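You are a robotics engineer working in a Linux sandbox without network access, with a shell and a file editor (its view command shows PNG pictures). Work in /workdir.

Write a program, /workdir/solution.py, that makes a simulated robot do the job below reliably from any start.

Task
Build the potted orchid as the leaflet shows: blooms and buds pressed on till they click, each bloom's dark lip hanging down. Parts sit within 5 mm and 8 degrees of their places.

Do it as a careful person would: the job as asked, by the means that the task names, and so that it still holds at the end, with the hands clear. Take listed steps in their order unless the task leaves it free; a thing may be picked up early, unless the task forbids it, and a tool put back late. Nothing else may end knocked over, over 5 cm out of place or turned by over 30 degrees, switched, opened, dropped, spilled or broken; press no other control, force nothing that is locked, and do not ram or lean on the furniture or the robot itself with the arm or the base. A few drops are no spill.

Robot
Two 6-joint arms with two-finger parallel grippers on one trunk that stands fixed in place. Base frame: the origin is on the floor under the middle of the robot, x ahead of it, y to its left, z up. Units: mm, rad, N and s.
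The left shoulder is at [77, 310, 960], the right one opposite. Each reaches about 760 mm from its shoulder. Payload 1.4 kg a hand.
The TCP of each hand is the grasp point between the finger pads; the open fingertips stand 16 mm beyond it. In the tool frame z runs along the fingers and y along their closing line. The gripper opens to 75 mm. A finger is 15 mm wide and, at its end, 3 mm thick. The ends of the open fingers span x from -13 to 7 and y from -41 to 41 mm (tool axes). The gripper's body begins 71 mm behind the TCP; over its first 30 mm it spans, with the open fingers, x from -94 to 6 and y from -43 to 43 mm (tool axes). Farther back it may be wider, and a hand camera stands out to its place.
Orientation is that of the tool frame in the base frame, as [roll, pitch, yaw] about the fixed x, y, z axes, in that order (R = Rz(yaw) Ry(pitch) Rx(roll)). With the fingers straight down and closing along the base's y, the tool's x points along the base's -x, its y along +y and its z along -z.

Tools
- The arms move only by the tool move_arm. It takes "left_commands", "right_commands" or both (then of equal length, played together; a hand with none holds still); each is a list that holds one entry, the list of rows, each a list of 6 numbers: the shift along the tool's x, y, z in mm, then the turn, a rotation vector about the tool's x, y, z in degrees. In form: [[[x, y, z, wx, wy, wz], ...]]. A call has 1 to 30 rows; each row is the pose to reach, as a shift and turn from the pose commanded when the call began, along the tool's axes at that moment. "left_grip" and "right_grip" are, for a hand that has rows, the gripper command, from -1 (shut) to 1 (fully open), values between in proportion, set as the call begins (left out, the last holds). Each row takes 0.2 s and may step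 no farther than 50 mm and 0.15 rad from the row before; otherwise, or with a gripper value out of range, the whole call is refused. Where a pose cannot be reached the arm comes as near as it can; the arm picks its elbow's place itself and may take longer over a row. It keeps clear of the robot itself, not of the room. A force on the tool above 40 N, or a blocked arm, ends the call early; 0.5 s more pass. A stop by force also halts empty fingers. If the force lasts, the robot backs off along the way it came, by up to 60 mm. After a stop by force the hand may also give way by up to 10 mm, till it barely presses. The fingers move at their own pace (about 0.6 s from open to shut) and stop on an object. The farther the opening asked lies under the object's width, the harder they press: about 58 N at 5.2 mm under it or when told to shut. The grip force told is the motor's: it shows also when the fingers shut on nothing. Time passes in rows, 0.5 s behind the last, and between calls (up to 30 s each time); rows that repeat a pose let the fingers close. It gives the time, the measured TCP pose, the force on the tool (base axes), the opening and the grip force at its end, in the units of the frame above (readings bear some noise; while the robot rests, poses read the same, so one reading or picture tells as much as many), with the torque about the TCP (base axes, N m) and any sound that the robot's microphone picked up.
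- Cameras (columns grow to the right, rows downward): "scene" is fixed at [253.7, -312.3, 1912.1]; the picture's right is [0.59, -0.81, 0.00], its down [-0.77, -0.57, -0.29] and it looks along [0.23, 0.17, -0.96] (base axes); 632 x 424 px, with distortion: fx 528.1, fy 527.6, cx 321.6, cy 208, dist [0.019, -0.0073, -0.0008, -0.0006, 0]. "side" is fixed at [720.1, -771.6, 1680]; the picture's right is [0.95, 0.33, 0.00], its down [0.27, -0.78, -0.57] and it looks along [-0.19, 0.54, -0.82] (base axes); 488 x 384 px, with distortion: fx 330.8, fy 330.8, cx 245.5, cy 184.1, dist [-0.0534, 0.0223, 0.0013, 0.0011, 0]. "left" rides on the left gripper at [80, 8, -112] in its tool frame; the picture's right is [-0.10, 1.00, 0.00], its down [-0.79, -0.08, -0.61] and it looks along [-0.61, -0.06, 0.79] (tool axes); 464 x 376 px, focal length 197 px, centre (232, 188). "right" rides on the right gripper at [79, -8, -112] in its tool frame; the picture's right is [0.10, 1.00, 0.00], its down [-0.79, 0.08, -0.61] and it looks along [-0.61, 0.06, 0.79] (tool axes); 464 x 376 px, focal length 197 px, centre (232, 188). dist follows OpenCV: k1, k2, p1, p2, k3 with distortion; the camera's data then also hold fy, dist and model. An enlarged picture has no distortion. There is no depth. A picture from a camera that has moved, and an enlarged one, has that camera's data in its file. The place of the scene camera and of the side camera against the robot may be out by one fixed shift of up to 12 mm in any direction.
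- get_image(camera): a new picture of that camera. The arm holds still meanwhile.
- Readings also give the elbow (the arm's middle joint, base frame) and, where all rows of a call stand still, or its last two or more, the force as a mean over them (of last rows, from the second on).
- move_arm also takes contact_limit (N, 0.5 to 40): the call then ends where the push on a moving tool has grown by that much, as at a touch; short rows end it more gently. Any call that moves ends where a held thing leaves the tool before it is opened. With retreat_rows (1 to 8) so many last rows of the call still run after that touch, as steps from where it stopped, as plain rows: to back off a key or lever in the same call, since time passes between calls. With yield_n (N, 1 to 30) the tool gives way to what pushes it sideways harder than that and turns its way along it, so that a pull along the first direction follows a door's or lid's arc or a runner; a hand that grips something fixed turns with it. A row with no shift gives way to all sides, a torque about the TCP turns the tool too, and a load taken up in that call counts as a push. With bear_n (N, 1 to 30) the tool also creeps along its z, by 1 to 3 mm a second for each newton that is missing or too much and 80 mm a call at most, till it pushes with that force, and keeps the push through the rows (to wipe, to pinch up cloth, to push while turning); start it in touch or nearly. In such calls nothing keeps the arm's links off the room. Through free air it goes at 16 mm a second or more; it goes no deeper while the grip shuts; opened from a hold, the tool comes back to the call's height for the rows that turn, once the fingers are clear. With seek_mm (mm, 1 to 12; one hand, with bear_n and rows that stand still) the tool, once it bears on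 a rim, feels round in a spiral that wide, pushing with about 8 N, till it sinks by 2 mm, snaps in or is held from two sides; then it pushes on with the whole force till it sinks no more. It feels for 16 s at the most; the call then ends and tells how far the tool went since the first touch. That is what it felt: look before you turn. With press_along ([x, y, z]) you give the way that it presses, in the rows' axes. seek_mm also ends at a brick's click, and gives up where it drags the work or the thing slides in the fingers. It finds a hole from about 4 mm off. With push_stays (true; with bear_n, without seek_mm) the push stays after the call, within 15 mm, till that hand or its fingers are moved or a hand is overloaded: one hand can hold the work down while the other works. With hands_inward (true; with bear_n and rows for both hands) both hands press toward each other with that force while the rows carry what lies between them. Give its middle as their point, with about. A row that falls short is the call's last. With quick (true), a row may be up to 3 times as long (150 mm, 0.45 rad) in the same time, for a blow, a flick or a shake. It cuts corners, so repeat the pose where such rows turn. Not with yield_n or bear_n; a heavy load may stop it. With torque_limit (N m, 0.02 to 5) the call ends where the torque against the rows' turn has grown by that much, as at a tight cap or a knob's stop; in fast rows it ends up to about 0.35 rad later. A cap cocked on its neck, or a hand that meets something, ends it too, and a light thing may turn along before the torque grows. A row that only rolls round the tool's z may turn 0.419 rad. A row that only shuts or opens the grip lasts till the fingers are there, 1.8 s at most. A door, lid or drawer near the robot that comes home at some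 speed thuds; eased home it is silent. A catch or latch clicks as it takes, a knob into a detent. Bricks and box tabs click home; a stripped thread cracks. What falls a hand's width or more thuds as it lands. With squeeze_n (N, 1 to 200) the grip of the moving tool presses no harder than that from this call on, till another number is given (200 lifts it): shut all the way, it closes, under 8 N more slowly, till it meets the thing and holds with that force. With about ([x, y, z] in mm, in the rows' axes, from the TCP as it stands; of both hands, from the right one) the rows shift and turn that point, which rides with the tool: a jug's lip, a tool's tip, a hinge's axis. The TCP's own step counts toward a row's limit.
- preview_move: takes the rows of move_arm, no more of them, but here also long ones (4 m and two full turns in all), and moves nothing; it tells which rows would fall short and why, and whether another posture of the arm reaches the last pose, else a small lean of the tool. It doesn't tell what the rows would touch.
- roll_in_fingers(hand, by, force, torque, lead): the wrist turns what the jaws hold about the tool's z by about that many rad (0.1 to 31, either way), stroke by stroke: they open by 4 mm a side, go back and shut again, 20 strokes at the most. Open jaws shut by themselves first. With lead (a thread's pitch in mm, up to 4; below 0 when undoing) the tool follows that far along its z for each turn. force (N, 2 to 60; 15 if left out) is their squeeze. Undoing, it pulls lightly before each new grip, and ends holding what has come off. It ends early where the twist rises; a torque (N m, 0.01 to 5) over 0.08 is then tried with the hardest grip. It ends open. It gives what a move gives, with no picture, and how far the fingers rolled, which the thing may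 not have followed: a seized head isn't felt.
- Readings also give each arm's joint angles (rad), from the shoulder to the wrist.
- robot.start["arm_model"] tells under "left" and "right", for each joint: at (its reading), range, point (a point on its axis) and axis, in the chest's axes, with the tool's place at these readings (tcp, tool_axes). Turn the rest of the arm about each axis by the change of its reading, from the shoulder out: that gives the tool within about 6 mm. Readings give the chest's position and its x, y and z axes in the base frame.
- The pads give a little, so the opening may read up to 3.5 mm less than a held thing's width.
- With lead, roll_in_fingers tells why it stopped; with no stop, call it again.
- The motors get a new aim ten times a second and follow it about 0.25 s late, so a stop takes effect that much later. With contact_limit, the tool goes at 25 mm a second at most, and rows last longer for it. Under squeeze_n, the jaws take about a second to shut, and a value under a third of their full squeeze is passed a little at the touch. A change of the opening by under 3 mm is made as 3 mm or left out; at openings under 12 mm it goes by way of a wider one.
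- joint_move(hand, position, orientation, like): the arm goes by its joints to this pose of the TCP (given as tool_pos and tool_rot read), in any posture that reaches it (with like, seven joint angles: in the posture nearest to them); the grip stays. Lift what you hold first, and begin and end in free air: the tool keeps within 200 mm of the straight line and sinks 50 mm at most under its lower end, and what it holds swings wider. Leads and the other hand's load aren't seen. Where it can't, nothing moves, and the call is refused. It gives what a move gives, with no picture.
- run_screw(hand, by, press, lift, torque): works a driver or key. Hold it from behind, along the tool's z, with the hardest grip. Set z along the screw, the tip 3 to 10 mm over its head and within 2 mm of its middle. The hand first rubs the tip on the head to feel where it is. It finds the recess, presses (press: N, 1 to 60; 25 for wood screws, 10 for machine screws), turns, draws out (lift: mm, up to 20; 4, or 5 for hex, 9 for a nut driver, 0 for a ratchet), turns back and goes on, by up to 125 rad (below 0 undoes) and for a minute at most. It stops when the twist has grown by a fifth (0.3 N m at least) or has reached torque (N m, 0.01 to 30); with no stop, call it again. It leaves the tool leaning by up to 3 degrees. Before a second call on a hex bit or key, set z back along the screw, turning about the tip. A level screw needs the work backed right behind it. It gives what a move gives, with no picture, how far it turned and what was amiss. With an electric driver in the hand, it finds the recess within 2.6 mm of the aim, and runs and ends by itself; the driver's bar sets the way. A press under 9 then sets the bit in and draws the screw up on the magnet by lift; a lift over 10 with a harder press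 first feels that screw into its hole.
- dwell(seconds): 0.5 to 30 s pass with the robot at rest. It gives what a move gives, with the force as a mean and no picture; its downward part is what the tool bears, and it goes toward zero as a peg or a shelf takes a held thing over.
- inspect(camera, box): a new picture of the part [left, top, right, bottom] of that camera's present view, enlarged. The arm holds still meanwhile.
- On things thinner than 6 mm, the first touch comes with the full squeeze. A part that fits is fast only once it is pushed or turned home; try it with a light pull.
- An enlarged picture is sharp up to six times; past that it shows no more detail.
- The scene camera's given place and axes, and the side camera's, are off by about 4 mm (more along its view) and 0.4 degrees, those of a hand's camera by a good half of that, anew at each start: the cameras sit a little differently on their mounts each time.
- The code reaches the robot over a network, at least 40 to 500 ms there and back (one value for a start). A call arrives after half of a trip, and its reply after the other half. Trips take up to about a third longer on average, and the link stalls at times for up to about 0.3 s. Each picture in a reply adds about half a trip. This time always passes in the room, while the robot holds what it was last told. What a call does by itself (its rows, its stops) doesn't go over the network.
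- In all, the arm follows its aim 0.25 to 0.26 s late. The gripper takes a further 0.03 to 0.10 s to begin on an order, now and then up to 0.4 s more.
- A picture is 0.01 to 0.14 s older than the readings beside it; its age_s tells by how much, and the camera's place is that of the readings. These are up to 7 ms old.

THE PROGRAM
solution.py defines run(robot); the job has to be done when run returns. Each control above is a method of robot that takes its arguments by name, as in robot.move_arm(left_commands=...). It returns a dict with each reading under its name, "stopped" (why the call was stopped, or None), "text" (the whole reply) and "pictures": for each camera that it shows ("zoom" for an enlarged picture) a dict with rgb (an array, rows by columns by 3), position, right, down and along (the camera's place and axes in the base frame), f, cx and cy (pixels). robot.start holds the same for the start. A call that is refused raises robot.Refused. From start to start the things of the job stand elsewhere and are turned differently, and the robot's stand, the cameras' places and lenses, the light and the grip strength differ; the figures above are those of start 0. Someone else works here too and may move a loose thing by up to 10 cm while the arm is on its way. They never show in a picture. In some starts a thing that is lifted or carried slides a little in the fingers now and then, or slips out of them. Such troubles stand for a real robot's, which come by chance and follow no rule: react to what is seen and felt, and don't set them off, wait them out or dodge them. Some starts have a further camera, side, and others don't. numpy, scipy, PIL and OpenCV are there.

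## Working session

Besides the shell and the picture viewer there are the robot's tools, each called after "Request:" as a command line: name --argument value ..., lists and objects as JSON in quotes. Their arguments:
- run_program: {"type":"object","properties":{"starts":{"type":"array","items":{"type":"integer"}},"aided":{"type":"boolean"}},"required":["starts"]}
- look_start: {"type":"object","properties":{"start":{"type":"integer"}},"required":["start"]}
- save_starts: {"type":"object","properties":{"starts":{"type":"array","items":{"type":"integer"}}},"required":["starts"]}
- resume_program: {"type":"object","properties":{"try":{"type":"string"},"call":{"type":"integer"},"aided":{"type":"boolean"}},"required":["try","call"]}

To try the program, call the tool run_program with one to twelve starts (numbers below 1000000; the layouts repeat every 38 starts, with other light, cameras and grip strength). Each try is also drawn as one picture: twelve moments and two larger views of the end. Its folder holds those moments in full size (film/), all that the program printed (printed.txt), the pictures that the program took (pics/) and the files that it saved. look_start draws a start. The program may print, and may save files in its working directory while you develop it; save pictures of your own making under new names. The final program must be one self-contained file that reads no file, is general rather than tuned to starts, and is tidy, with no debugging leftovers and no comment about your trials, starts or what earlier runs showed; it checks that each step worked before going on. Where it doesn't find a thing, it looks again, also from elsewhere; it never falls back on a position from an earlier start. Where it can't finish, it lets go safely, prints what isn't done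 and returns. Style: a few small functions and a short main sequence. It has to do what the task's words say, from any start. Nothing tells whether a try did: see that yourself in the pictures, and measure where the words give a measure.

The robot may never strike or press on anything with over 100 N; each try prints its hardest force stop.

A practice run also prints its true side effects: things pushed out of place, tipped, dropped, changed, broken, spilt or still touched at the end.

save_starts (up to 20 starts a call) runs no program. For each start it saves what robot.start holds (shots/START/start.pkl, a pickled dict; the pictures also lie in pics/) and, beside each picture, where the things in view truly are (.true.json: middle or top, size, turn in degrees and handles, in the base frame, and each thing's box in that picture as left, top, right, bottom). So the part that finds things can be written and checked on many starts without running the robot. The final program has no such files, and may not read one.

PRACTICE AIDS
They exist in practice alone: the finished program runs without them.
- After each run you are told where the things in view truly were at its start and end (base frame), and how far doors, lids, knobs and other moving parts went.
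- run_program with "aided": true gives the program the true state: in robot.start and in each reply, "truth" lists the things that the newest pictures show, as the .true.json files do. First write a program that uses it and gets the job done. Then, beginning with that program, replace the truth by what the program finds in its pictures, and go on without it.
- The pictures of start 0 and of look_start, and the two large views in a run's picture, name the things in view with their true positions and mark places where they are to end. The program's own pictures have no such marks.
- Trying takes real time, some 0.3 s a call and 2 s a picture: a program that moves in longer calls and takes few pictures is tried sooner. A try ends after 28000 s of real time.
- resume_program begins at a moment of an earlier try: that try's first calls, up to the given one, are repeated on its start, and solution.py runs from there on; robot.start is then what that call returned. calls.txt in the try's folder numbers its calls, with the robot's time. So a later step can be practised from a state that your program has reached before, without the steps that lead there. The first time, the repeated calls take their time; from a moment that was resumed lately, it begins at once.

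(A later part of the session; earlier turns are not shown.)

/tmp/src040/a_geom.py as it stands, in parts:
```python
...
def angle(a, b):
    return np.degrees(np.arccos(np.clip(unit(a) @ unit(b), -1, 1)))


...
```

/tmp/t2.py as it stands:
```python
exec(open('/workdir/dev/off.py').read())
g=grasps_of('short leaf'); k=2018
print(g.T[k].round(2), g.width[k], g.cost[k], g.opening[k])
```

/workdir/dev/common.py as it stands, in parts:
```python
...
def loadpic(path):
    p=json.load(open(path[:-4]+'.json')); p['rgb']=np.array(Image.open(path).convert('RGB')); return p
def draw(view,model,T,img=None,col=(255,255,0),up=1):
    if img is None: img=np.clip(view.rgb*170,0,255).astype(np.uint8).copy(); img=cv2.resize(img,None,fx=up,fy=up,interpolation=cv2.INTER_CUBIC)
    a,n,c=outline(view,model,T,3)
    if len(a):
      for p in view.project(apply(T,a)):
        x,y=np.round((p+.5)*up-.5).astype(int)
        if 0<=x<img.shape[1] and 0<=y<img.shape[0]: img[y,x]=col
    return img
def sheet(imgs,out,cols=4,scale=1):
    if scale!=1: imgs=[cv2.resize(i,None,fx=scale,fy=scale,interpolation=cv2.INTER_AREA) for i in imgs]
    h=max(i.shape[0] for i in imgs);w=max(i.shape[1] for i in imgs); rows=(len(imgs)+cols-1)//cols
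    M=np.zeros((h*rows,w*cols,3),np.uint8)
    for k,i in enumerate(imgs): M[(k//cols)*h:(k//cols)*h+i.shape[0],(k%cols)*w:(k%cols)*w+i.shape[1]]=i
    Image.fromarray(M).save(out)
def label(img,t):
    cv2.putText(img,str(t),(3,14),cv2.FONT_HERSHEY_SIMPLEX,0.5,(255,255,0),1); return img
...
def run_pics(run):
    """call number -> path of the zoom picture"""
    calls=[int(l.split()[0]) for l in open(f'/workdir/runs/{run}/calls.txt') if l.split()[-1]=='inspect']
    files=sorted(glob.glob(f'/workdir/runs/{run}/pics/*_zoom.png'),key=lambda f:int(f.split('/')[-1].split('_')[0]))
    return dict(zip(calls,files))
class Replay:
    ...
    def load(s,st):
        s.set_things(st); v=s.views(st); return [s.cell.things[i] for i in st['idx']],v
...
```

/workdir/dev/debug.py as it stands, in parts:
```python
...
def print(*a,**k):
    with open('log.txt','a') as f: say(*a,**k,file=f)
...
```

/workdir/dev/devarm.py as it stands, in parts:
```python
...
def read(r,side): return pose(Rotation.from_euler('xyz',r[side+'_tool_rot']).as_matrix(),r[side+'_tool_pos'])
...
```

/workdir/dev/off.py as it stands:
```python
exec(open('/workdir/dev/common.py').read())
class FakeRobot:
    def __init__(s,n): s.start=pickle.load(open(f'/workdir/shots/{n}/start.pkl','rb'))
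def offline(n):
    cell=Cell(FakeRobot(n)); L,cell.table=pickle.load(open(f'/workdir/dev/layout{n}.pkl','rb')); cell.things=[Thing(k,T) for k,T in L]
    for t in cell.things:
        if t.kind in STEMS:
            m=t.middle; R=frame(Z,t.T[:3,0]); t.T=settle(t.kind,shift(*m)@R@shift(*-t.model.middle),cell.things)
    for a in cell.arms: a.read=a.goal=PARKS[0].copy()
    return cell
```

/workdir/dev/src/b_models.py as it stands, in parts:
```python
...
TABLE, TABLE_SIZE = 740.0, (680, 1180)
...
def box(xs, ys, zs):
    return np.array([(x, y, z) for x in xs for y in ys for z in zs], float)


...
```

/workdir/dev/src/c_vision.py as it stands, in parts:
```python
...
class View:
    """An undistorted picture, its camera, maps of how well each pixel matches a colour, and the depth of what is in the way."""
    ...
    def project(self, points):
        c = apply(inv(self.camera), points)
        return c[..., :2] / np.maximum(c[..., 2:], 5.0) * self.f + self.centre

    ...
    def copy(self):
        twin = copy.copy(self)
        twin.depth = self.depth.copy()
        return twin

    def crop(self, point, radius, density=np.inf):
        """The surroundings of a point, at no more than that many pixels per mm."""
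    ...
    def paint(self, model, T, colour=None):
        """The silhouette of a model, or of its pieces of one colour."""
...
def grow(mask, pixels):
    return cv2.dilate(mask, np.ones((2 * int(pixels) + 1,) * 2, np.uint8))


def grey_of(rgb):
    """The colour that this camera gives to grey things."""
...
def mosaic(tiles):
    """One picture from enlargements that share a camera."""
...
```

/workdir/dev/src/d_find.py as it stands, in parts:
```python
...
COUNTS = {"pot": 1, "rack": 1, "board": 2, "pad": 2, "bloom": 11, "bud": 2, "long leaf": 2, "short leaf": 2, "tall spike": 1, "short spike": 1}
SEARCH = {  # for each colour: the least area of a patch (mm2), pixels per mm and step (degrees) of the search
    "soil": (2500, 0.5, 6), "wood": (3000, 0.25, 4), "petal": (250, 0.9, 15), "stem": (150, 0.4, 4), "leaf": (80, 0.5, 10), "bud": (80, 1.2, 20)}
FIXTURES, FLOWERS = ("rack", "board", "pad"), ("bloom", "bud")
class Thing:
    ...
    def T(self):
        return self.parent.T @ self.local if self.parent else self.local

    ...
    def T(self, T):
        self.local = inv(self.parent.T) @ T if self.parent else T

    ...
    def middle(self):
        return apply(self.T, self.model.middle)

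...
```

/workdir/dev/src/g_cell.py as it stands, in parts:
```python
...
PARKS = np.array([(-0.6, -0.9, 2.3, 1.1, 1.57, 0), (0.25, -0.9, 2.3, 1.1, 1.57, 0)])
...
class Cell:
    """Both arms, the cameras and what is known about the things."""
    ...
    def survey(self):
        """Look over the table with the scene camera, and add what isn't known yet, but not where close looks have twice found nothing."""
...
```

View /tmp/lay.png

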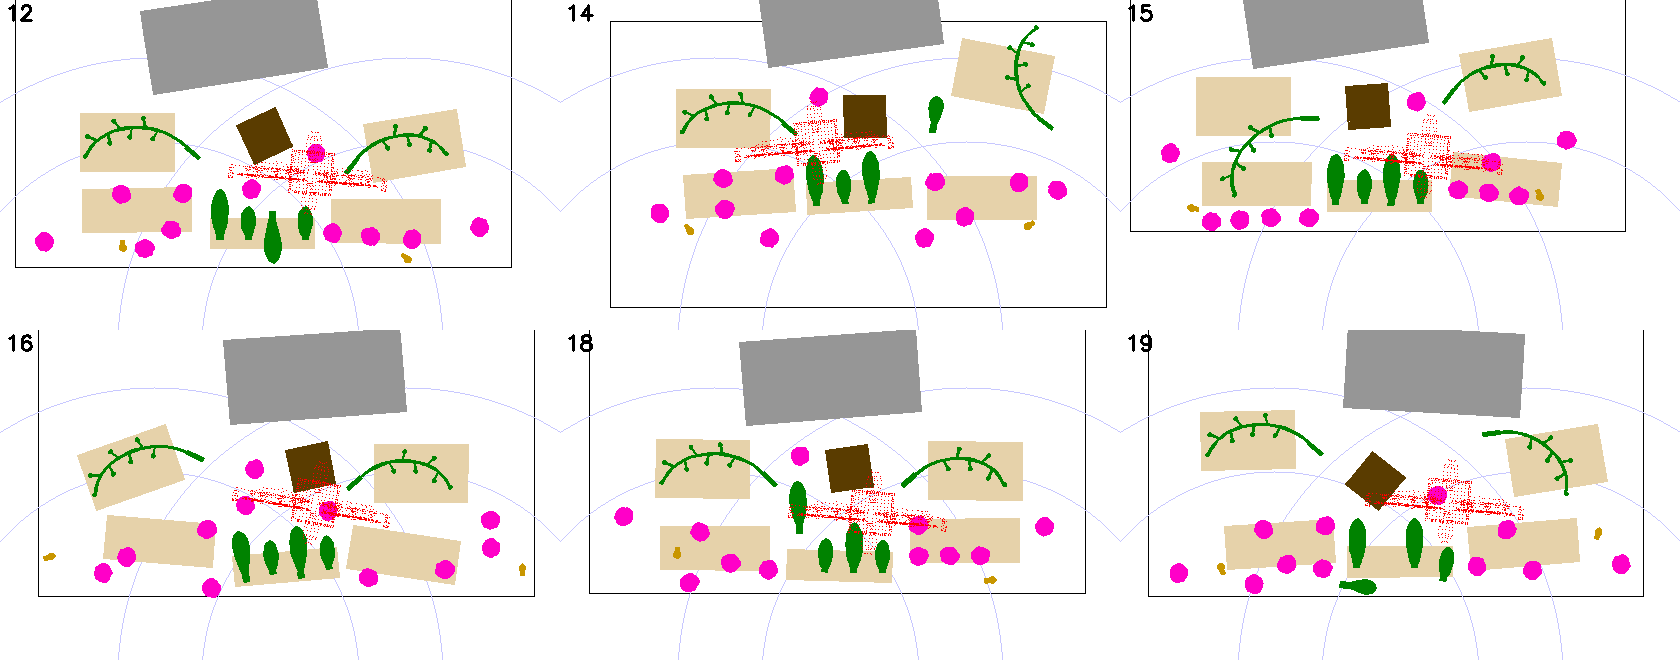

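```bash
cd /workdir; grep -l "layout{" dev/*.py; grep -n "dump" dev/f[0-9]*.py dev/g*.py | grep layout; ls -la dev/layout14.pkl; ls runs | tr '\n' ' '; cat dev/src/d_find.py
```

```text
dev/off.py
dev/t2.py
-rw-r--r-- 1 agent agent 4533 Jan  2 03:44 dev/layout14.pkl
002_start0 003_start0 004_start0 004_start5 005_start0 006_start5 007_start5 008_start1 008_start2 009_start2 010_start2 010_start5 011_start2 011_start5 012_start2 012_start5 013_start0 013_start1 013_start10 013_start2 013_start3 013_start4 013_start6 013_start7 013_start8 013_start9 014_start2 014_start5 015_start5 016_start0 016_start2 016_start5 016_start7 017_start5 018_start5 019_start5 020_start5 021_start5 022_start5 023_start0 023_start1 023_start2 023_start3 024_start0 024_start1 025_start2 026_start2 026_start3 026_start6 026_start7 027_start6 028_start2 028_start3 028_start6 028_start7 029_start6 030_start6 031_start2 031_start6 032_start3 032_start6 032_start7 033_start7 034_start11 034_start12 034_start13 034_start14 034_start15 034_start16 034_start17 034_start18 034_start19 034_start5 035_start9 036_start9 037_start11 037_start2 037_start5 037_start9 038_start11 038_start2 038_start5 038_start9 039_start5 040_start1 040_start10 040_start12 040_start3 

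# ---------------------------------------------------------------- finding the things on the table

def leaning(*degrees):
    return [np.array([-np.sin(a), 0, np.cos(a)]) for a in np.radians(degrees)]


RESTS = {  # the ways in which a thing can lie: which of its own directions is up
    "long leaf": leaning(3, 10, 18, 28) + [(0, 0.98, 0.18), (0, -0.98, 0.18), (0.21, 0, -0.98)],
    "short leaf": leaning(3, 12, 27, 42) + [(0.08, 0.99, 0.13), (0.08, -0.99, 0.13), (0.55, 0, -0.83)],
    "bloom": [Z, (0, 0.1, -1)] + [(0.57 * np.cos(a), 0.57 * np.sin(a), 0.82) for a in np.radians(range(30, 360, 60))],
    "bud": [(0.985, 0, 0.17), Z], "tall spike": [Z, -Z], "short spike": [Z, -Z]}
ANY_WAY = [(np.sqrt(1 - z * z) * np.cos(2.4 * i), np.sqrt(1 - z * z) * np.sin(2.4 * i), z) for i, z in enumerate(np.linspace(-0.98, 0.98, 50))]
LAID = {"long leaf": leaning(18)[0], "short leaf": leaning(27)[0], **{kind: RESTS[kind][0] for kind in ("bloom", "bud", *STEMS)}}
COUNTS = {"pot": 1, "rack": 1, "board": 2, "pad": 2, "bloom": 11, "bud": 2, "long leaf": 2, "short leaf": 2, "tall spike": 1, "short spike": 1}
SEARCH = {  # for each colour: the least area of a patch (mm2), pixels per mm and step (degrees) of the search
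    "soil": (2500, 0.5, 6), "wood": (3000, 0.25, 4), "petal": (250, 0.9, 15), "stem": (150, 0.4, 4), "leaf": (80, 0.5, 10), "bud": (80, 1.2, 20)}
FIXTURES, FLOWERS = ("rack", "board", "pad"), ("bloom", "bud")


class Thing:
    """Something with a pose. It moves with its parent, which is the part that it sits in or the arm that holds it."""

    def __init__(self, kind, local, parent=None):
        self.kind, self.model, self.local, self.parent, self.clicked = kind, MODELS[kind], local, parent, False

    @property
    def T(self):
        return self.parent.T @ self.local if self.parent else self.local

    @T.setter
    def T(self, T):
        self.local = inv(self.parent.T) @ T if self.parent else T

    def attach(self, parent):
        T, self.parent = self.T, parent
        self.T = T

    @property
    def loose(self):
        return self.kind in RESTS and self.parent is None

    @property
    def middle(self):
        return apply(self.T, self.model.middle)

    @property
    def skin(self):
        return apply(self.T, self.model.skin(self.model.spacing))


def level(up, yaw=0.0):
    """The turn that brings a thing's own direction up to the vertical."""
    up = unit(up)
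    return turn(Z, yaw) @ (turn(np.cross(up, Z), angle(up, Z)) if up[2] > -0.9999 else turn(Y, 180))


def ground(things, points, margin=0.0):
    """The height of the table, or of what lies flat on it, under points."""
    height = np.full(points.shape[:-1], TABLE)
    for thing in things:
        if thing.kind in FIXTURES:
            size, local = thing.model.vertices.max(0), apply(inv(thing.T), points)
            over = (np.abs(local[..., 0]) < size[0] + margin) & (np.abs(local[..., 1]) < size[1] + margin)
            height[over] = np.maximum(height[over], TABLE + size[2])
    return height


def settle(kind, T, things):
    """The pose lowered or raised until the thing rests on what is under it."""
    points = apply(T, MODELS[kind].vertices)
    if kind == "pot" or kind in FIXTURES:
        return shift(z=TABLE - T[2, 3]) @ T
    if "leaf" in kind and T[2, 2] > 0.995 and ground(things, T[None, :3, 3])[0] > TABLE + 14:
        return shift(z=TABLE + 3 - T[2, 3]) @ T
    if "leaf" in kind:
        points = points[points[:, 2] < points[:, 2].min() + 4]
        return shift(z=ground(things, points).min() - points[:, 2].min()) @ T
    if "spike" in kind:
        return shift(z=ground(things, points).max() - points[:, 2].min()) @ T
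    return shift(z=ground(things, T[None, :3, 3])[0] - points[:, 2].min()) @ T


def upright(T, give=0.0):
    """The pot's pose set straight, with the soil over the same spot, and on the table but for some give."""
    x, y, z = apply(T, SOIL * Z)
    return frame(Z, T[:3, 0], (x, y, np.clip(z - SOIL, TABLE - give, TABLE + give)))


def along_sight(view, kind, T, things):
    """The resting pose that looks the same from this camera."""
    for _ in range(3):
        middle = apply(T, MODELS[kind].middle)
        T = shift(*view.at_height(view.project(middle), apply(settle(kind, T, things), MODELS[kind].middle)[2]) - middle) @ T
    return T


def guesses(view, kinds, point, reach, ups=None):
    """Poses near a point, resting or with other directions up, best first by how much of a colour their silhouettes explain."""
    colour = MODELS[kinds[0]].colours[0]
    density, step = SEARCH[colour][1:]
    radius = max(MODELS[k].radius for k in kinds) + 6
    wide, stencil = view.crop(point, radius + reach, density), view.crop(point, radius, density)
    evidence = np.where(wide.hidden, 0, 2 * wide.colour(colour) - 0.9).astype(np.float32)
    if colour == "wood":
        evidence[(evidence < 0) & ((np.ptp(wide.rgb, axis=2) > 0.2) | (wide.rgb.mean(2) > 1.4))] = 0
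    mark = {"soil": "slot", "petal": "lip"}.get(colour)
    marked = mark and np.where(wide.hidden, 0, 2 * wide.colour(mark) - 0.9).astype(np.float32)
    found = []
    for kind in kinds:
        model = MODELS[kind]
        for up in ups or RESTS.get(kind, [Z]):
            best = (-np.inf,)
            for yaw in range(0, 360 if kind in RESTS else 180, step):
                T = shift(*point) @ level(up, yaw) @ shift(*-model.middle)
                mask = stencil.paint(model, T, colour).astype(np.float32)
                score = cv2.matchTemplate(evidence, mask - 0.35 * (grow(mask, 2) - mask), cv2.TM_CCORR)
                if mark and up[2] > 0:
                    score += 4 * cv2.matchTemplate(marked, stencil.paint(model, T, mark).astype(np.float32), cv2.TM_CCORR)
                if score.max() > best[0]:
                    pixel = np.unravel_index(score.argmax(), score.shape)[::-1] + stencil.project(point)
                    best = (score.max(), kind, shift(*wide.at_height(pixel, point[2]) - point) @ T)
            found.append(best)
    return sorted(found, key=lambda guess: -guess[0])


def blobs(view, colour, table):
    """Where on the table a colour is seen: area, middle and radius of each patch (mm), largest first."""
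    mask = ((view.colour(colour) > 0.4) & ~view.hidden).astype(np.uint8)
    _, _, stats, centres = cv2.connectedComponentsWithStats(cv2.morphologyEx(mask, cv2.MORPH_CLOSE, np.ones((3, 3))))
    found = []
    for (x, y, w, h, area), centre in zip(stats[1:], centres[1:]):
        if area > 15 and view.ray(centre)[2] < -0.2:
            point = view.at_height((x + w / 2, y + h / 2), TABLE + (SOIL if colour == "soil" else 15))
            if inside(table, point) > (25 if colour == "wood" else -20):
                found.append((area / view.scale(point) ** 2, point, max(w, h) / 2 / view.scale(point)))
    return sorted(found, key=lambda blob: -blob[0])


def recognise(view, kinds, point, reach, things):
    """The thing of these kinds that lies near a point, and how well it matches (0 to 1)."""
    ranked, options = guesses(view, kinds, point, reach), []
    for score, kind, T in ranked[:3]:
        if score > max(0.7 * ranked[0][0], 0):
            model, T = MODELS[kind], along_sight(view, kind, T, things)
            part = view.crop(apply(T, model.middle), model.radius + 15, 1 if kind in FIXTURES else 3)
            tilt = 5 if kind in RESTS and kind not in STEMS else 0.1
            prior = leeway(T, (8, 8, tilt / 2), (tilt, tilt, 10), model.middle)
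            found, = fit([Estimate(model, T, prior, [part])], (8, 6, 4, 3, 3))
            odd = 0.85 if found.T[2, 2] < -0.5 else 1
            options.append((odd * (found.share + 0.2) * (1 + score / ranked[0][0]) / 2.4, Thing(kind, found.T)))
    return max(options, key=lambda option: option[0], default=(0, None))


def find_colour(view, colour, things, table):
    """Add the things of one colour that a view shows and that are still missing; they are then left out of the view."""
    tried = []
    while len(tried) < 8:
        kinds = [k for k, n in COUNTS.items() if MODELS[k].colours[0] == colour and sum(t.kind == k for t in things) < n]
        fresh = [(point, radius) for area, point, radius in blobs(view, colour, table)
                 if area > SEARCH[colour][0] and all(np.linalg.norm(point - p) > 3 for p in tried)]
        if not fresh or not kinds:
            return
        point, radius = fresh[0]
        size = max(MODELS[k].radius for k in kinds)
        match, thing = recognise(view, kinds, point, np.clip(max(radius - 0.4 * size, size - radius), 10, 250), things)
        if match > 0.55:
            things.append(thing)
            view.hide(thing.model, thing.T, 1.5 * view.scale(point))
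        else:
            tried.append(point)


def find_things(view, things, table):
    """Add what is missing from a list of things."""
    for thing in things:
        if thing.kind not in FIXTURES:
            view.hide(thing.model, thing.T, (15 if thing.kind == "leaflet" or thing.parent else 3) * view.scale(thing.middle))
    for colour in SEARCH:
        find_colour(view.copy() if colour == "wood" else view, colour, things, table)


def inside(table, points):
    """How far points lie inside the table's edges."""
    return np.minimum(points[..., :2] - table[0], table[1] - points[..., :2]).min(-1)


def find_table(view):
    """The table's corners (least and greatest x and y): a light top of known size that stands square to the robot."""
    xs, ys = np.arange(150.0, 800, 2), np.arange(-760.0, 760, 2)
    pixels = view.project(box(xs, ys, [TABLE])).reshape(len(xs), len(ys), 2)
    grey = np.ma.masked_invalid(np.log(sample(cv2.GaussianBlur(view.rgb.mean(2), (0, 0), 1.5), pixels, np.nan) + 0.05))
    rise = np.ma.median((grey[4:] - grey[:-4])[:150, 150:-150], axis=1).filled(0)
    row = np.flatnonzero(rise >= min(0.3, 0.8 * rise.max()))[-1] + 1
    across = np.abs(np.ma.median((grey[:, 4:] - grey[:, :-4])[row + 10:], axis=0).filled(0))
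    across = cv2.blur(across[None], (7, 1))[0]
    column = (across[:-TABLE_SIZE[1] // 2] + across[TABLE_SIZE[1] // 2:]).argmax() + 2
    return np.array([xs[row], ys[column]]) + [(0, 0), TABLE_SIZE]


def find_leaflet(view):
    """The leaflet's pose, by its fine print on a light ground."""
    part = view.crop(np.array([800, 0, 850.0]), 520, 0.9)
    grey = part.rgb.mean(2)
    paper = cv2.morphologyEx(grey, cv2.MORPH_CLOSE, np.ones((7, 7)))
    plain = np.ptp(part.rgb, axis=2) < 0.25 * paper
    ink = ((paper - grey > 0.1 * paper) & (paper > 0.7) & plain & ~part.hidden).astype(np.float32)
    printed = cv2.morphologyEx(ink, cv2.MORPH_CLOSE, np.ones((45, 45)))
    evidence = cv2.GaussianBlur(np.where(part.hidden, 0, 2 * printed - 0.6).astype(np.float32), (0, 0), 4)
    face = np.array([(0.504 * h, y, 0.864 * h) for h in np.linspace(14, 283, 11) for y in np.linspace(-196, 196, 15)])
    best = np.array([780, 0, 0.0])
    for spans in ((240, 260, 48), (30, 36, 8), (8, 8, 2)):
        trials = best + box(*[np.linspace(-s, s, 15) for s in spans])
        turned = face[:, 0] + 1j * face[:, 1]
        flat = turned * np.exp(1j * np.radians(trials[:, 2:])) + trials[:, :1] + 1j * trials[:, 1:2]
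        points = np.stack([flat.real, flat.imag, TABLE + face[:, 2] + 0 * flat.real], -1)
        best = trials[sample(evidence, part.project(points.reshape(-1, 3)).reshape(len(trials), -1, 2)).sum(1).argmax()]
    return Thing("leaflet", shift(best[0], best[1], TABLE) @ turn(Z, best[2]))
```

```bash
cd /workdir; cat dev/t2.py; ls runs/034_start14 runs/013_start0 | head -30
```

```text
exec(open('/workdir/dev/common.py').read())
ims=[]
for s in map(int,sys.argv[1:]):
    f=sorted(glob.glob(f'/workdir/runs/01[34]_start{s}/log.pkl'))[0]
    o=pickle.load(open(f,'rb')); t0=time.time()
    p=mosaic(o['tiles']); v=View(p,grey_of(p['rgb'])); things=[find_leaflet(v)]; v.hide(things[0].model,things[0].T); ts=[time.time()-t0]
    t0=time.time(); table=find_table(v); find_things(v,things,table); ts.append(time.time()-t0)
    print(s,np.round(ts,1),table.ravel(),things[0].T[:2,3]); pickle.dump(([(t.kind,t.T) for t in things],table),open(f'/workdir/dev/layout{s}.pkl','wb'))
    print('   missing',{k:n-sum(t.kind==k for t in things) for k,n in COUNTS.items() if sum(t.kind==k for t in things)<n},'low',[(t.kind,round(t.share,2)) for t in things[1:] if t.share<0.8])
    TT={}
    for c in ['scene','side','left','right']:
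        for u in json.load(open(f'/workdir/shots/{s}/pics/000_{c}.true.json'))['things']: TT[tuple(u['centre'])]=u
    bad=[]
    for c,u in TT.items():
        t=min([t for t in things if t.kind.split()[-1] in u['name'] and t.kind.split()[0] in u['name']],key=lambda t:np.linalg.norm(t.middle-c),default=None)
        if t is None or np.linalg.norm(t.middle-c)>25 or abs(angle(t.T[:3,2],Z)-u['tilt'])>6 or abs(t.middle[2]-c[2])>3: bad.append((u['name'],c,u['tilt'],t and (t.middle.round(),round(angle(t.T[:3,2],Z)))))
    for b in bad: print('      BAD',b)
    img=p['rgb'].copy(); cv2.polylines(img,[v.project(box(table[:,0],table[:,1],[TABLE])[[0,1,3,2]]).astype(np.int32)],True,(0,255,0),3)
    for t in things:
        if t.kind=='leaflet':
            for i in t.model.pieces: cv2.polylines(img,[cv2.convexHull(v.project(apply(t.T,t.model.vertices)).astype(np.int32))],True,(255,0,0),2)
        else:
            m=v.paint(t.model,t.T); img[(grow(m,2)-grow(m,1))>0]=(255,255,0) if t.kind not in FIXTURES else (0,255,255)
            cv2.putText(img,t.kind[:7]+' %d'%angle(t.T[:3,2],Z),tuple(int(a) for a in v.project(t.middle)+20),0,.8,(255,255,255),2)
    ims.append(label(img,s))
sheet(ims,'/workdir/pics/a.png',3,0.34)
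runs/013_start0:
calls.txt
film
film.png
log.pkl
pics
printed.txt
solution.py

runs/034_start14:
calls.txt
film
film.png
layout.pkl
pics
printed.txt
solution.py
```

```bash
cd /workdir; head -14 runs/034_start14/calls.txt; ls runs/034_start14/pics | head -30 | tr '\n' ' '; cat > dev/t7.py <<'E'
"""scene recognition on saved tiles: t7.py OUT starts"""
exec(open('/workdir/dev/off.py').read())
ims=[]
for s in map(int,sys.argv[2:]):
    run=[r for r in (f'034_start{s}',f'013_start{s}') if os.path.exists('/workdir/runs/'+r)][0]
    tiles=pickle.load(open(f'/workdir/runs/{run}/log.pkl','rb'))['tiles'] if run<'02' else [loadpic(p) for p in list(run_pics(run).values())[:9]]
    t0=time.time(); cell=Cell(FakeRobot(s))
    for a in cell.arms: a.read=a.goal=PARKS[0].copy()
    it=iter(tiles); cell.robot.inspect=lambda **k:dict(pictures=dict(zoom=next(it))); cell.survey(); things,table=cell.things,cell.table
    p=mosaic(tiles); v=View(p,grey_of(p['rgb']))
    print(s,'%.0fs'%(time.time()-t0),table.ravel(),'missing',{k:n-sum(t.kind==k for t in things) for k,n in COUNTS.items() if sum(t.kind==k for t in things)<n},flush=True)
    pickle.dump(([(t.kind,t.T) for t in things],table),open(f'/workdir/dev/layout{s}.pkl','wb'))
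    TT={}
    for f in glob.glob(f'/workdir/shots/{s}/pics/000_*.true.json'):
        for u in json.load(open(f))['things']: TT[tuple(u['centre'])]=u
    for c,u in TT.items():
        t=min([t for t in things if t.kind.split()[-1] in u['name'] and t.kind.split()[0] in u['name']],key=lambda t:np.linalg.norm(t.middle-c),default=None)
        if t is None or np.linalg.norm(t.middle-c)>25 or abs(angle(t.T[:3,2],Z)-u['tilt'])>8 or abs(t.middle[2]-c[2])>4: print('      BAD',u['name'],c,u['tilt'],t and (t.middle.round(),round(angle(t.T[:3,2],Z))))
    img=p['rgb'].copy(); cv2.polylines(img,[v.project(box(table[:,0],table[:,1],[TABLE])[[0,1,3,2]]).astype(np.int32)],True,(0,255,0),3)
    for t in things:
        m=v.paint(t.model,t.T); img[(grow(m,2)-grow(m,1))>0]=(255,255,0) if t.kind not in FIXTURES else (0,255,255)
    ims.append(label(img,s))
sheet(ims,sys.argv[1],4,0.25)
E
python dev/t7.py /tmp/s1.png 0 1 2 3 4 5 6 7 8 9 > /tmp/a.txt 2>&1 & python dev/t7.py /tmp/s2.png 10 11 12 13 14 15 16 17 18 19 > /tmp/b.txt 2>&1; wait; cat /tmp/a.txt /tmp/b.txt
```

```text
1 5.6 s move_arm
2 10.6 s move_arm
3 10.6 s inspect
4 10.7 s inspect
5 10.8 s inspect
6 10.9 s inspect
7 11.0 s inspect
8 11.1 s inspect
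9 11.2 s inspect
10 11.3 s inspect
11 11.4 s inspect
000_left.json 000_left.png 000_right.json 000_right.png 000_scene.json 000_scene.png 000_side.json 000_side.png 004_zoom.json 004_zoom.png 006_zoom.json 006_zoom.png 007_zoom.json 007_zoom.png 008_zoom.json 008_zoom.png 009_zoom.json 009_zoom.png 010_zoom.json 010_zoom.png 011_zoom.json 011_zoom.png 012_zoom.json 012_zoom.png 013_zoom.json 013_zoom.png 0 7s [ 346. -648. 1026.  532.] missing {}
1 7s [ 344. -588. 1024.  592.] missing {}
      BAD orchid bloom (699.0, -40.0, 749.0) 0 (array([697., -39., 751.]), 34)
2 7s [ 256. -590.  936.  590.] missing {'bud': 1}
      BAD orchid bud (273.0, 430.0, 747.0) 80 (array([ 277., -175.,  747.]), 80)
3 8s [ 296. -636.  976.  544.] missing {}
      BAD long orchid leaf (433.0, -87.0, 770.0) 3 (array([425., -88., 750.]), 10)
      BAD long orchid leaf (320.0, -103.0, 750.0) 18 (array([319., -96., 758.]), 12)
4 7s [ 294. -538.  974.  642.] missing {}
      BAD long orchid leaf (644.0, -50.0, 750.0) 18 (array([636., -43., 759.]), 22)
      BAD orchid bloom (462.0, -173.0, 757.0) 0 (array([ 456., -173.,  759.]), 34)
5 8s [ 204. -568.  884.  612.] missing {}
6 7s [ 304. -626.  984.  554.] missing {}
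      BAD long orchid leaf (412.0, 57.0, 770.0) 3 (array([423.,  60., 786.]), 2)
7 7s [ 252. -608.  932.  572.] missing {}
8 7s [ 292. -624.  972.  556.] missing {'bloom': 1, 'bud': 1}
      BAD long orchid leaf (443.0, 56.0, 770.0) 3 (array([431.,  73., 786.]), 6)
      BAD orchid bloom (342.0, -498.0, 749.0) 0 (array([ 368., -364.,  758.]), 0)
9 8s [ 196. -642.  876.  538.] missing {'bud': 1}
      BAD long orchid leaf (325.0, 52.0, 770.0) 3 (array([318.,  50., 786.]), 8)
      BAD orchid bud (283.0, 408.0, 747.0) 80 (array([ 239., -426.,  747.]), 80)
10 6s [ 208. -540.  888.  640.] missing {'bloom': 1}
      BAD orchid bloom (246.0, 434.0, 749.0) 0 (array([355., 383., 758.]), 0)
11 7s [ 308. -530.  988.  650.] missing {}
12 7s [ 250. -550.  930.  630.] missing {'rack': 1}
      BAD long orchid leaf (375.0, 152.0, 770.0) 3 (array([374., 143., 765.]), 2)
      BAD short orchid leaf (355.0, 84.0, 770.0) 3 (array([354.,  76., 765.]), 2)
      BAD short orchid leaf (355.0, -52.0, 770.0) 3 (array([353., -60., 765.]), 3)
13 8s [ 254. -592.  934.  588.] missing {}
14 8s [ 308. -634.  988.  546.] missing {}
      BAD long orchid leaf (460.0, -80.0, 770.0) 3 (array([465., -72., 786.]), 10)
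15 7s [ 336. -538. 1016.  642.] missing {}
      BAD long orchid leaf (475.0, 152.0, 770.0) 3 (array([456., 154., 786.]), 8)
      BAD short orchid leaf (455.0, -52.0, 770.0) 3 (array([436., -43., 787.]), 10)
16 8s [ 252. -606.  932.  574.] missing {}
      BAD long orchid leaf (370.0, -33.0, 770.0) 3 (array([358., -45., 749.]), 17)
      BAD long orchid leaf (357.0, 102.0, 770.0) 3 (array([348.,  89., 759.]), 25)
      BAD orchid bloom (369.0, -495.0, 749.0) 0 (array([ 363., -503.,  751.]), 34)
17 7s [ 248. -574.  928.  606.] missing {}
18 7s [ 256. -584.  936.  596.] missing {}
19 8s [ 252. -580.  932.  600.] missing {}
      BAD orchid bloom (314.0, 185.0, 749.0) 0 (array([315., 187., 751.]), 34)
```

```bash
cd /workdir; cat dev/src/b_models.py | sed -n 95,184p; cat > /tmp/w6.py <<'E'
exec(open('/workdir/dev/off.py').read())
ims=[]
_rec=recognise
def recognise(view,kinds,point,reach,things):
    r=_rec(view,kinds,point,reach,things)
    if 'rack' in kinds and r[1]:
        if r[1].kind=='rack' or r[0]<0.6: print('  ',r[1].kind,round(r[0],2),r[1].middle.round(),end='')
        if r[1].kind=='rack' and s in(12,3,16,15):
            part=view.crop(r[1].middle,150,1.6); ims.append(draw(part,r[1].model,r[1].T))
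    return r
for s in range(20):
    run=[r for r in (f'034_start{s}',f'013_start{s}') if os.path.exists('/workdir/runs/'+r)][0]
    tiles=pickle.load(open(f'/workdir/runs/{run}/log.pkl','rb'))['tiles'] if run<'02' else [loadpic(p) for p in list(run_pics(run).values())[:9]]
    cell=Cell(FakeRobot(s)); print(s,end='')
    for a in cell.arms: a.read=a.goal=PARKS[0].copy()
    for k in 'petal','stem','leaf','bud': SEARCH.pop(k,0)
    it=iter(tiles); cell.robot.inspect=lambda **k:dict(pictures=dict(zoom=next(it))); cell.survey(); print(flush=True)
sheet(ims,'/tmp/m.png',3)
E
python /tmp/w6.py
```

```text
    for side in (Y, -Y):
        edge = rib + np.outer(half, side)
        cuts = np.stack([rib + normal, rib - normal, edge + 0.8 * normal, edge], 1)
        pieces += [(np.r_[a, b], "leaf") for a, b in zip(cuts, cuts[1:])]
    return Model(pieces)


def stem_line(foot, length, heading):
    """A spike's stem, from the top of its tang to its tip."""
    a = np.polyval(heading, (np.arange(160) + 0.5) / 160)
    return np.cumsum(np.r_[[[0, foot, 0]], np.c_[np.sin(a), np.cos(a), 0 * a] * length / 160], 0)


def spike_model(stem, pegs):
    """Origin at the foot of the tang; y up the tang, z along the pegs."""
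    pieces = [(np.r_[box([-5, 5], [3, stem[0, 1]], [-3, 3]), box([-3.9, 3.9], [0], [-1.9, 1.9])], "stem")]
    rings = [ring(p, d, 3.05) for p, d in zip(stem[::8], np.gradient(stem, axis=0)[::8])]
    pieces += [(np.r_[a, b], "stem") for a, b in zip(rings, rings[1:])]
    for x, y, root in pegs:
        pieces.append((rod([x, y, -2.8], [x, y, COLLAR], 4.78), "stem"))
        pieces.append((lathe([COLLAR, PEG_TIP - 2, PEG_TIP], [1.95, 1.95, 1.3]) + [x, y, 0], "stem"))
        if root:
            pieces.append((rod(stem[root], [x, y, -0.5], 2.1), "stem"))
    return Model(pieces)


def petal(heading, r0, r1, width, egg, point, z0, z1, bow, cup, roll=0.0, aside=0.0):
    a = np.arange(20) * np.pi / 10
    u = np.r_[(1 - np.cos(a)) / 2, 0.5]
    v = np.r_[np.sin(a) * (1 - egg * np.cos(a) + point * np.cos(a) ** 2), 0]
    height = z0 + (z1 - z0) * u + 4 * bow * u * (1 - u) + cup * v * v + roll * v
    return apply(turn(Z, heading), np.c_[r0 + (r1 - r0) * u, aside + width * v, height])


def bloom_model():
    """Origin at the mouth of the socket; z toward the face, the lip toward -y."""
    pairs = [(petal(13.99, 1.9, 22.49, 12.22, 0.21, 0, 13.51, 15.83, -2.32, 2.67, 0.18, -0.05), "petal"),
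             (petal(-48.18, 0.11, 21.95, 7.52, 0.08, -0.26, 9.98, 13.42, 1.56, -0.9, 0.08, 0.05), "petal"),
             (petal(-41.79, 1.02, 6.99, 2.94, 0.13, 0.08, 14.03, 19.54, 0.18, -0.38, 0.34, 0.39), "lobe")]
    pieces = [(v * [side, 1, 1], colour) for v, colour in pairs for side in (1, -1)]
    pieces += [(petal(90, 0.82, 21.92, 7.45, 0.07, -0.26, 10.41, 14.0, 1.33, -0.81), "petal"),
               (petal(-90, 2.25, 13.91, 5.47, -0.05, -0.07, 14.81, 19.82, 1.49, -1.06), "lip"),
               (lathe([14.05, 14.6, 15.6, 16.7, 17.7, 18.3], [0.57, 1.56, 2.13, 2.13, 1.56, 0.57]) + 0.94 * Y, "column"),
               (lathe([0, 10], [5, 5]), "hub"), (lathe([11.5, 14.5], [21, 21]), None)]
    return Model(pieces, ({"petal": ["lip", "lobe", "column"], "lip": ["lobe", "column"], "lobe": ["column"], "hub": ["petal"]},
                          dict.fromkeys(["lip", "lobe", "column", "hub"], ["petal"])))


def bud_model():
    """Origin at the mouth of the socket; z toward the tip."""
    heights = 10.3 + 16.7 * np.array([0, .08, .2, .35, .5, .65, .8, .92, 1])
    return Model([(lathe([0, 11.3], [5, 5]), "bud"), (lathe(heights, [5.19, 5, 7.32, 7.7, 7.55, 7, 5.11, 2.13, 0.1]), "bud")])


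def leaflet_model():
    """An A3 board on a prop. Origin at the middle of its foot; it leans toward +x."""
    return Model([(np.r_[box([0, 200], [-210, 210], [0]), box([150], [-210, 210], [257])], None)])


FINGER = np.array([  # z, x from, x to, inner face, thickness at the edge, thickness at the rib
    (16, -2.27, 4.33, -0.06, 0.01, 0.25), (14.5, -4.79, 6.62, -0.02, 1.63, 2.86), (0, -17.73, 6.36, 0.02, 3.3, 5.61),
    (-12, -28.42, 6.53, 0.76, 3.58, 6.93), (-28, -42.91, 6.66, 0.91, 8.04, 13.38), (-42, -62.45, 6.68, 1.81, 10.33, 18.33),
    (-52, -88.5, 6.87, 2.32, 10.16, 21.45), (-58, -94, 7, 2, 12, 29), (-71, -94, 7, 2, 12, 29)])
PALM = Model([(box([-94, 10], [-52, 52], [-110, -66]), None)])


def gripper_model(width):
    """The fingers at that opening and the body, in the tool frame."""
    pieces = [(PALM.vertices, None)]
    for side in (1, -1):
        cuts = [np.array([(b, y, z), (a, y, z), (a, y + edge, z), (max(a, b - 6), y + rib, z), (b, y + rib, z)])
                for z, a, b, y, edge, rib in FINGER]
        pieces += [((np.r_[a, b] + Y * width / 2) * [1, side, 1], "finger" if b[0, 2] > -45 else None) for a, b in zip(cuts, cuts[1:])]
    return Model(pieces)


SOIL, RIM, COLLAR, PEG_TIP = 75.0, 79.0, 4.2, 13.0
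STEMS = {"tall spike": stem_line(42.98, 277.25, [-1.851, 2.127, -2.308, 0.076]),
         "short spike": stem_line(42.51, 244.48, [1.804, -2.034, 2.244, -0.04])}
PEGS = {"tall spike": [(-38.56, 114.23, 45), (-17.52, 163.92, 62), (-71.62, 157.88, 81), (-68.49, 211.59, 98),
                       (-114.44, 184.11, 115), (-138.1, 233.82, 133), (-177.3, 207.05, 0)],
        "short spike": [(42.12, 109.62, 50), (25.03, 160.72, 70), (77.72, 148.42, 90), (83.5, 201.95, 110),
                        (123.19, 165.83, 130), (160.46, 183.96, 0)]}
BLADES = {"long leaf": blade(-1.89, 116.35, [22.94, -101.31, 79.59, 36.9], [4.52, 11.04, 17.4, 19.87, 18.06, 12.53, 5.49, 1.36]),
          "short leaf": blade(-1.47, 76.44, [25.09, -105.57, 82.04, 35.29], [3.58, 10.09, 15.08, 16.95, 15.32, 10.43, 4.05, 0.2])}
MODELS = {
    "pot": pot_model(), "walls": Model(pot_walls(0, RIM)), "bloom": bloom_model(), "bud": bud_model(), "leaflet": leaflet_model(),
    **{name: leaf_model(*BLADES[name]) for name in BLADES},
    "rack": slab(249, 72, 28), "board": slab(259, 103, 8), "pad": slab(223, 138, 11),
    **{name: spike_model(STEMS[name], PEGS[name]) for name in STEMS}}
0   board 0.59 [481. 220. 744.]   rack 0.57 [431. -55. 754.]
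1   rack 0.8 [427.   2. 754.]
2   rack 0.7 [340. -12. 754.]
3   rack 0.58 [390. -49. 754.]
4   rack 0.67 [377.  54. 754.]
5   rack 0.73 [287.  11. 754.]
6   rack 0.67 [381. -44. 754.]
7   rack 0.73 [336.  -6. 754.]
8   rack 0.71 [394. -31. 754.]
9   rack 0.66 [281. -51. 754.]
10   rack 0.63 [293.  54. 754.]
11   rack 0.6 [391.  57. 754.]
12   rack 0.53 [334.  42. 754.]   rack 0.55 [333.  42. 754.]
13   rack 0.56 [320.  -7. 754.]
14   rack 0.59 [422. -43. 754.]
15   rack 0.68 [418.  49. 754.]
16   rack 0.62 [328. -14. 754.]
17   rack 0.71 [325.   7. 754.]
18   rack 0.61 [327.   1. 754.]
19   rack 0.58 [337.  -1. 754.]
```

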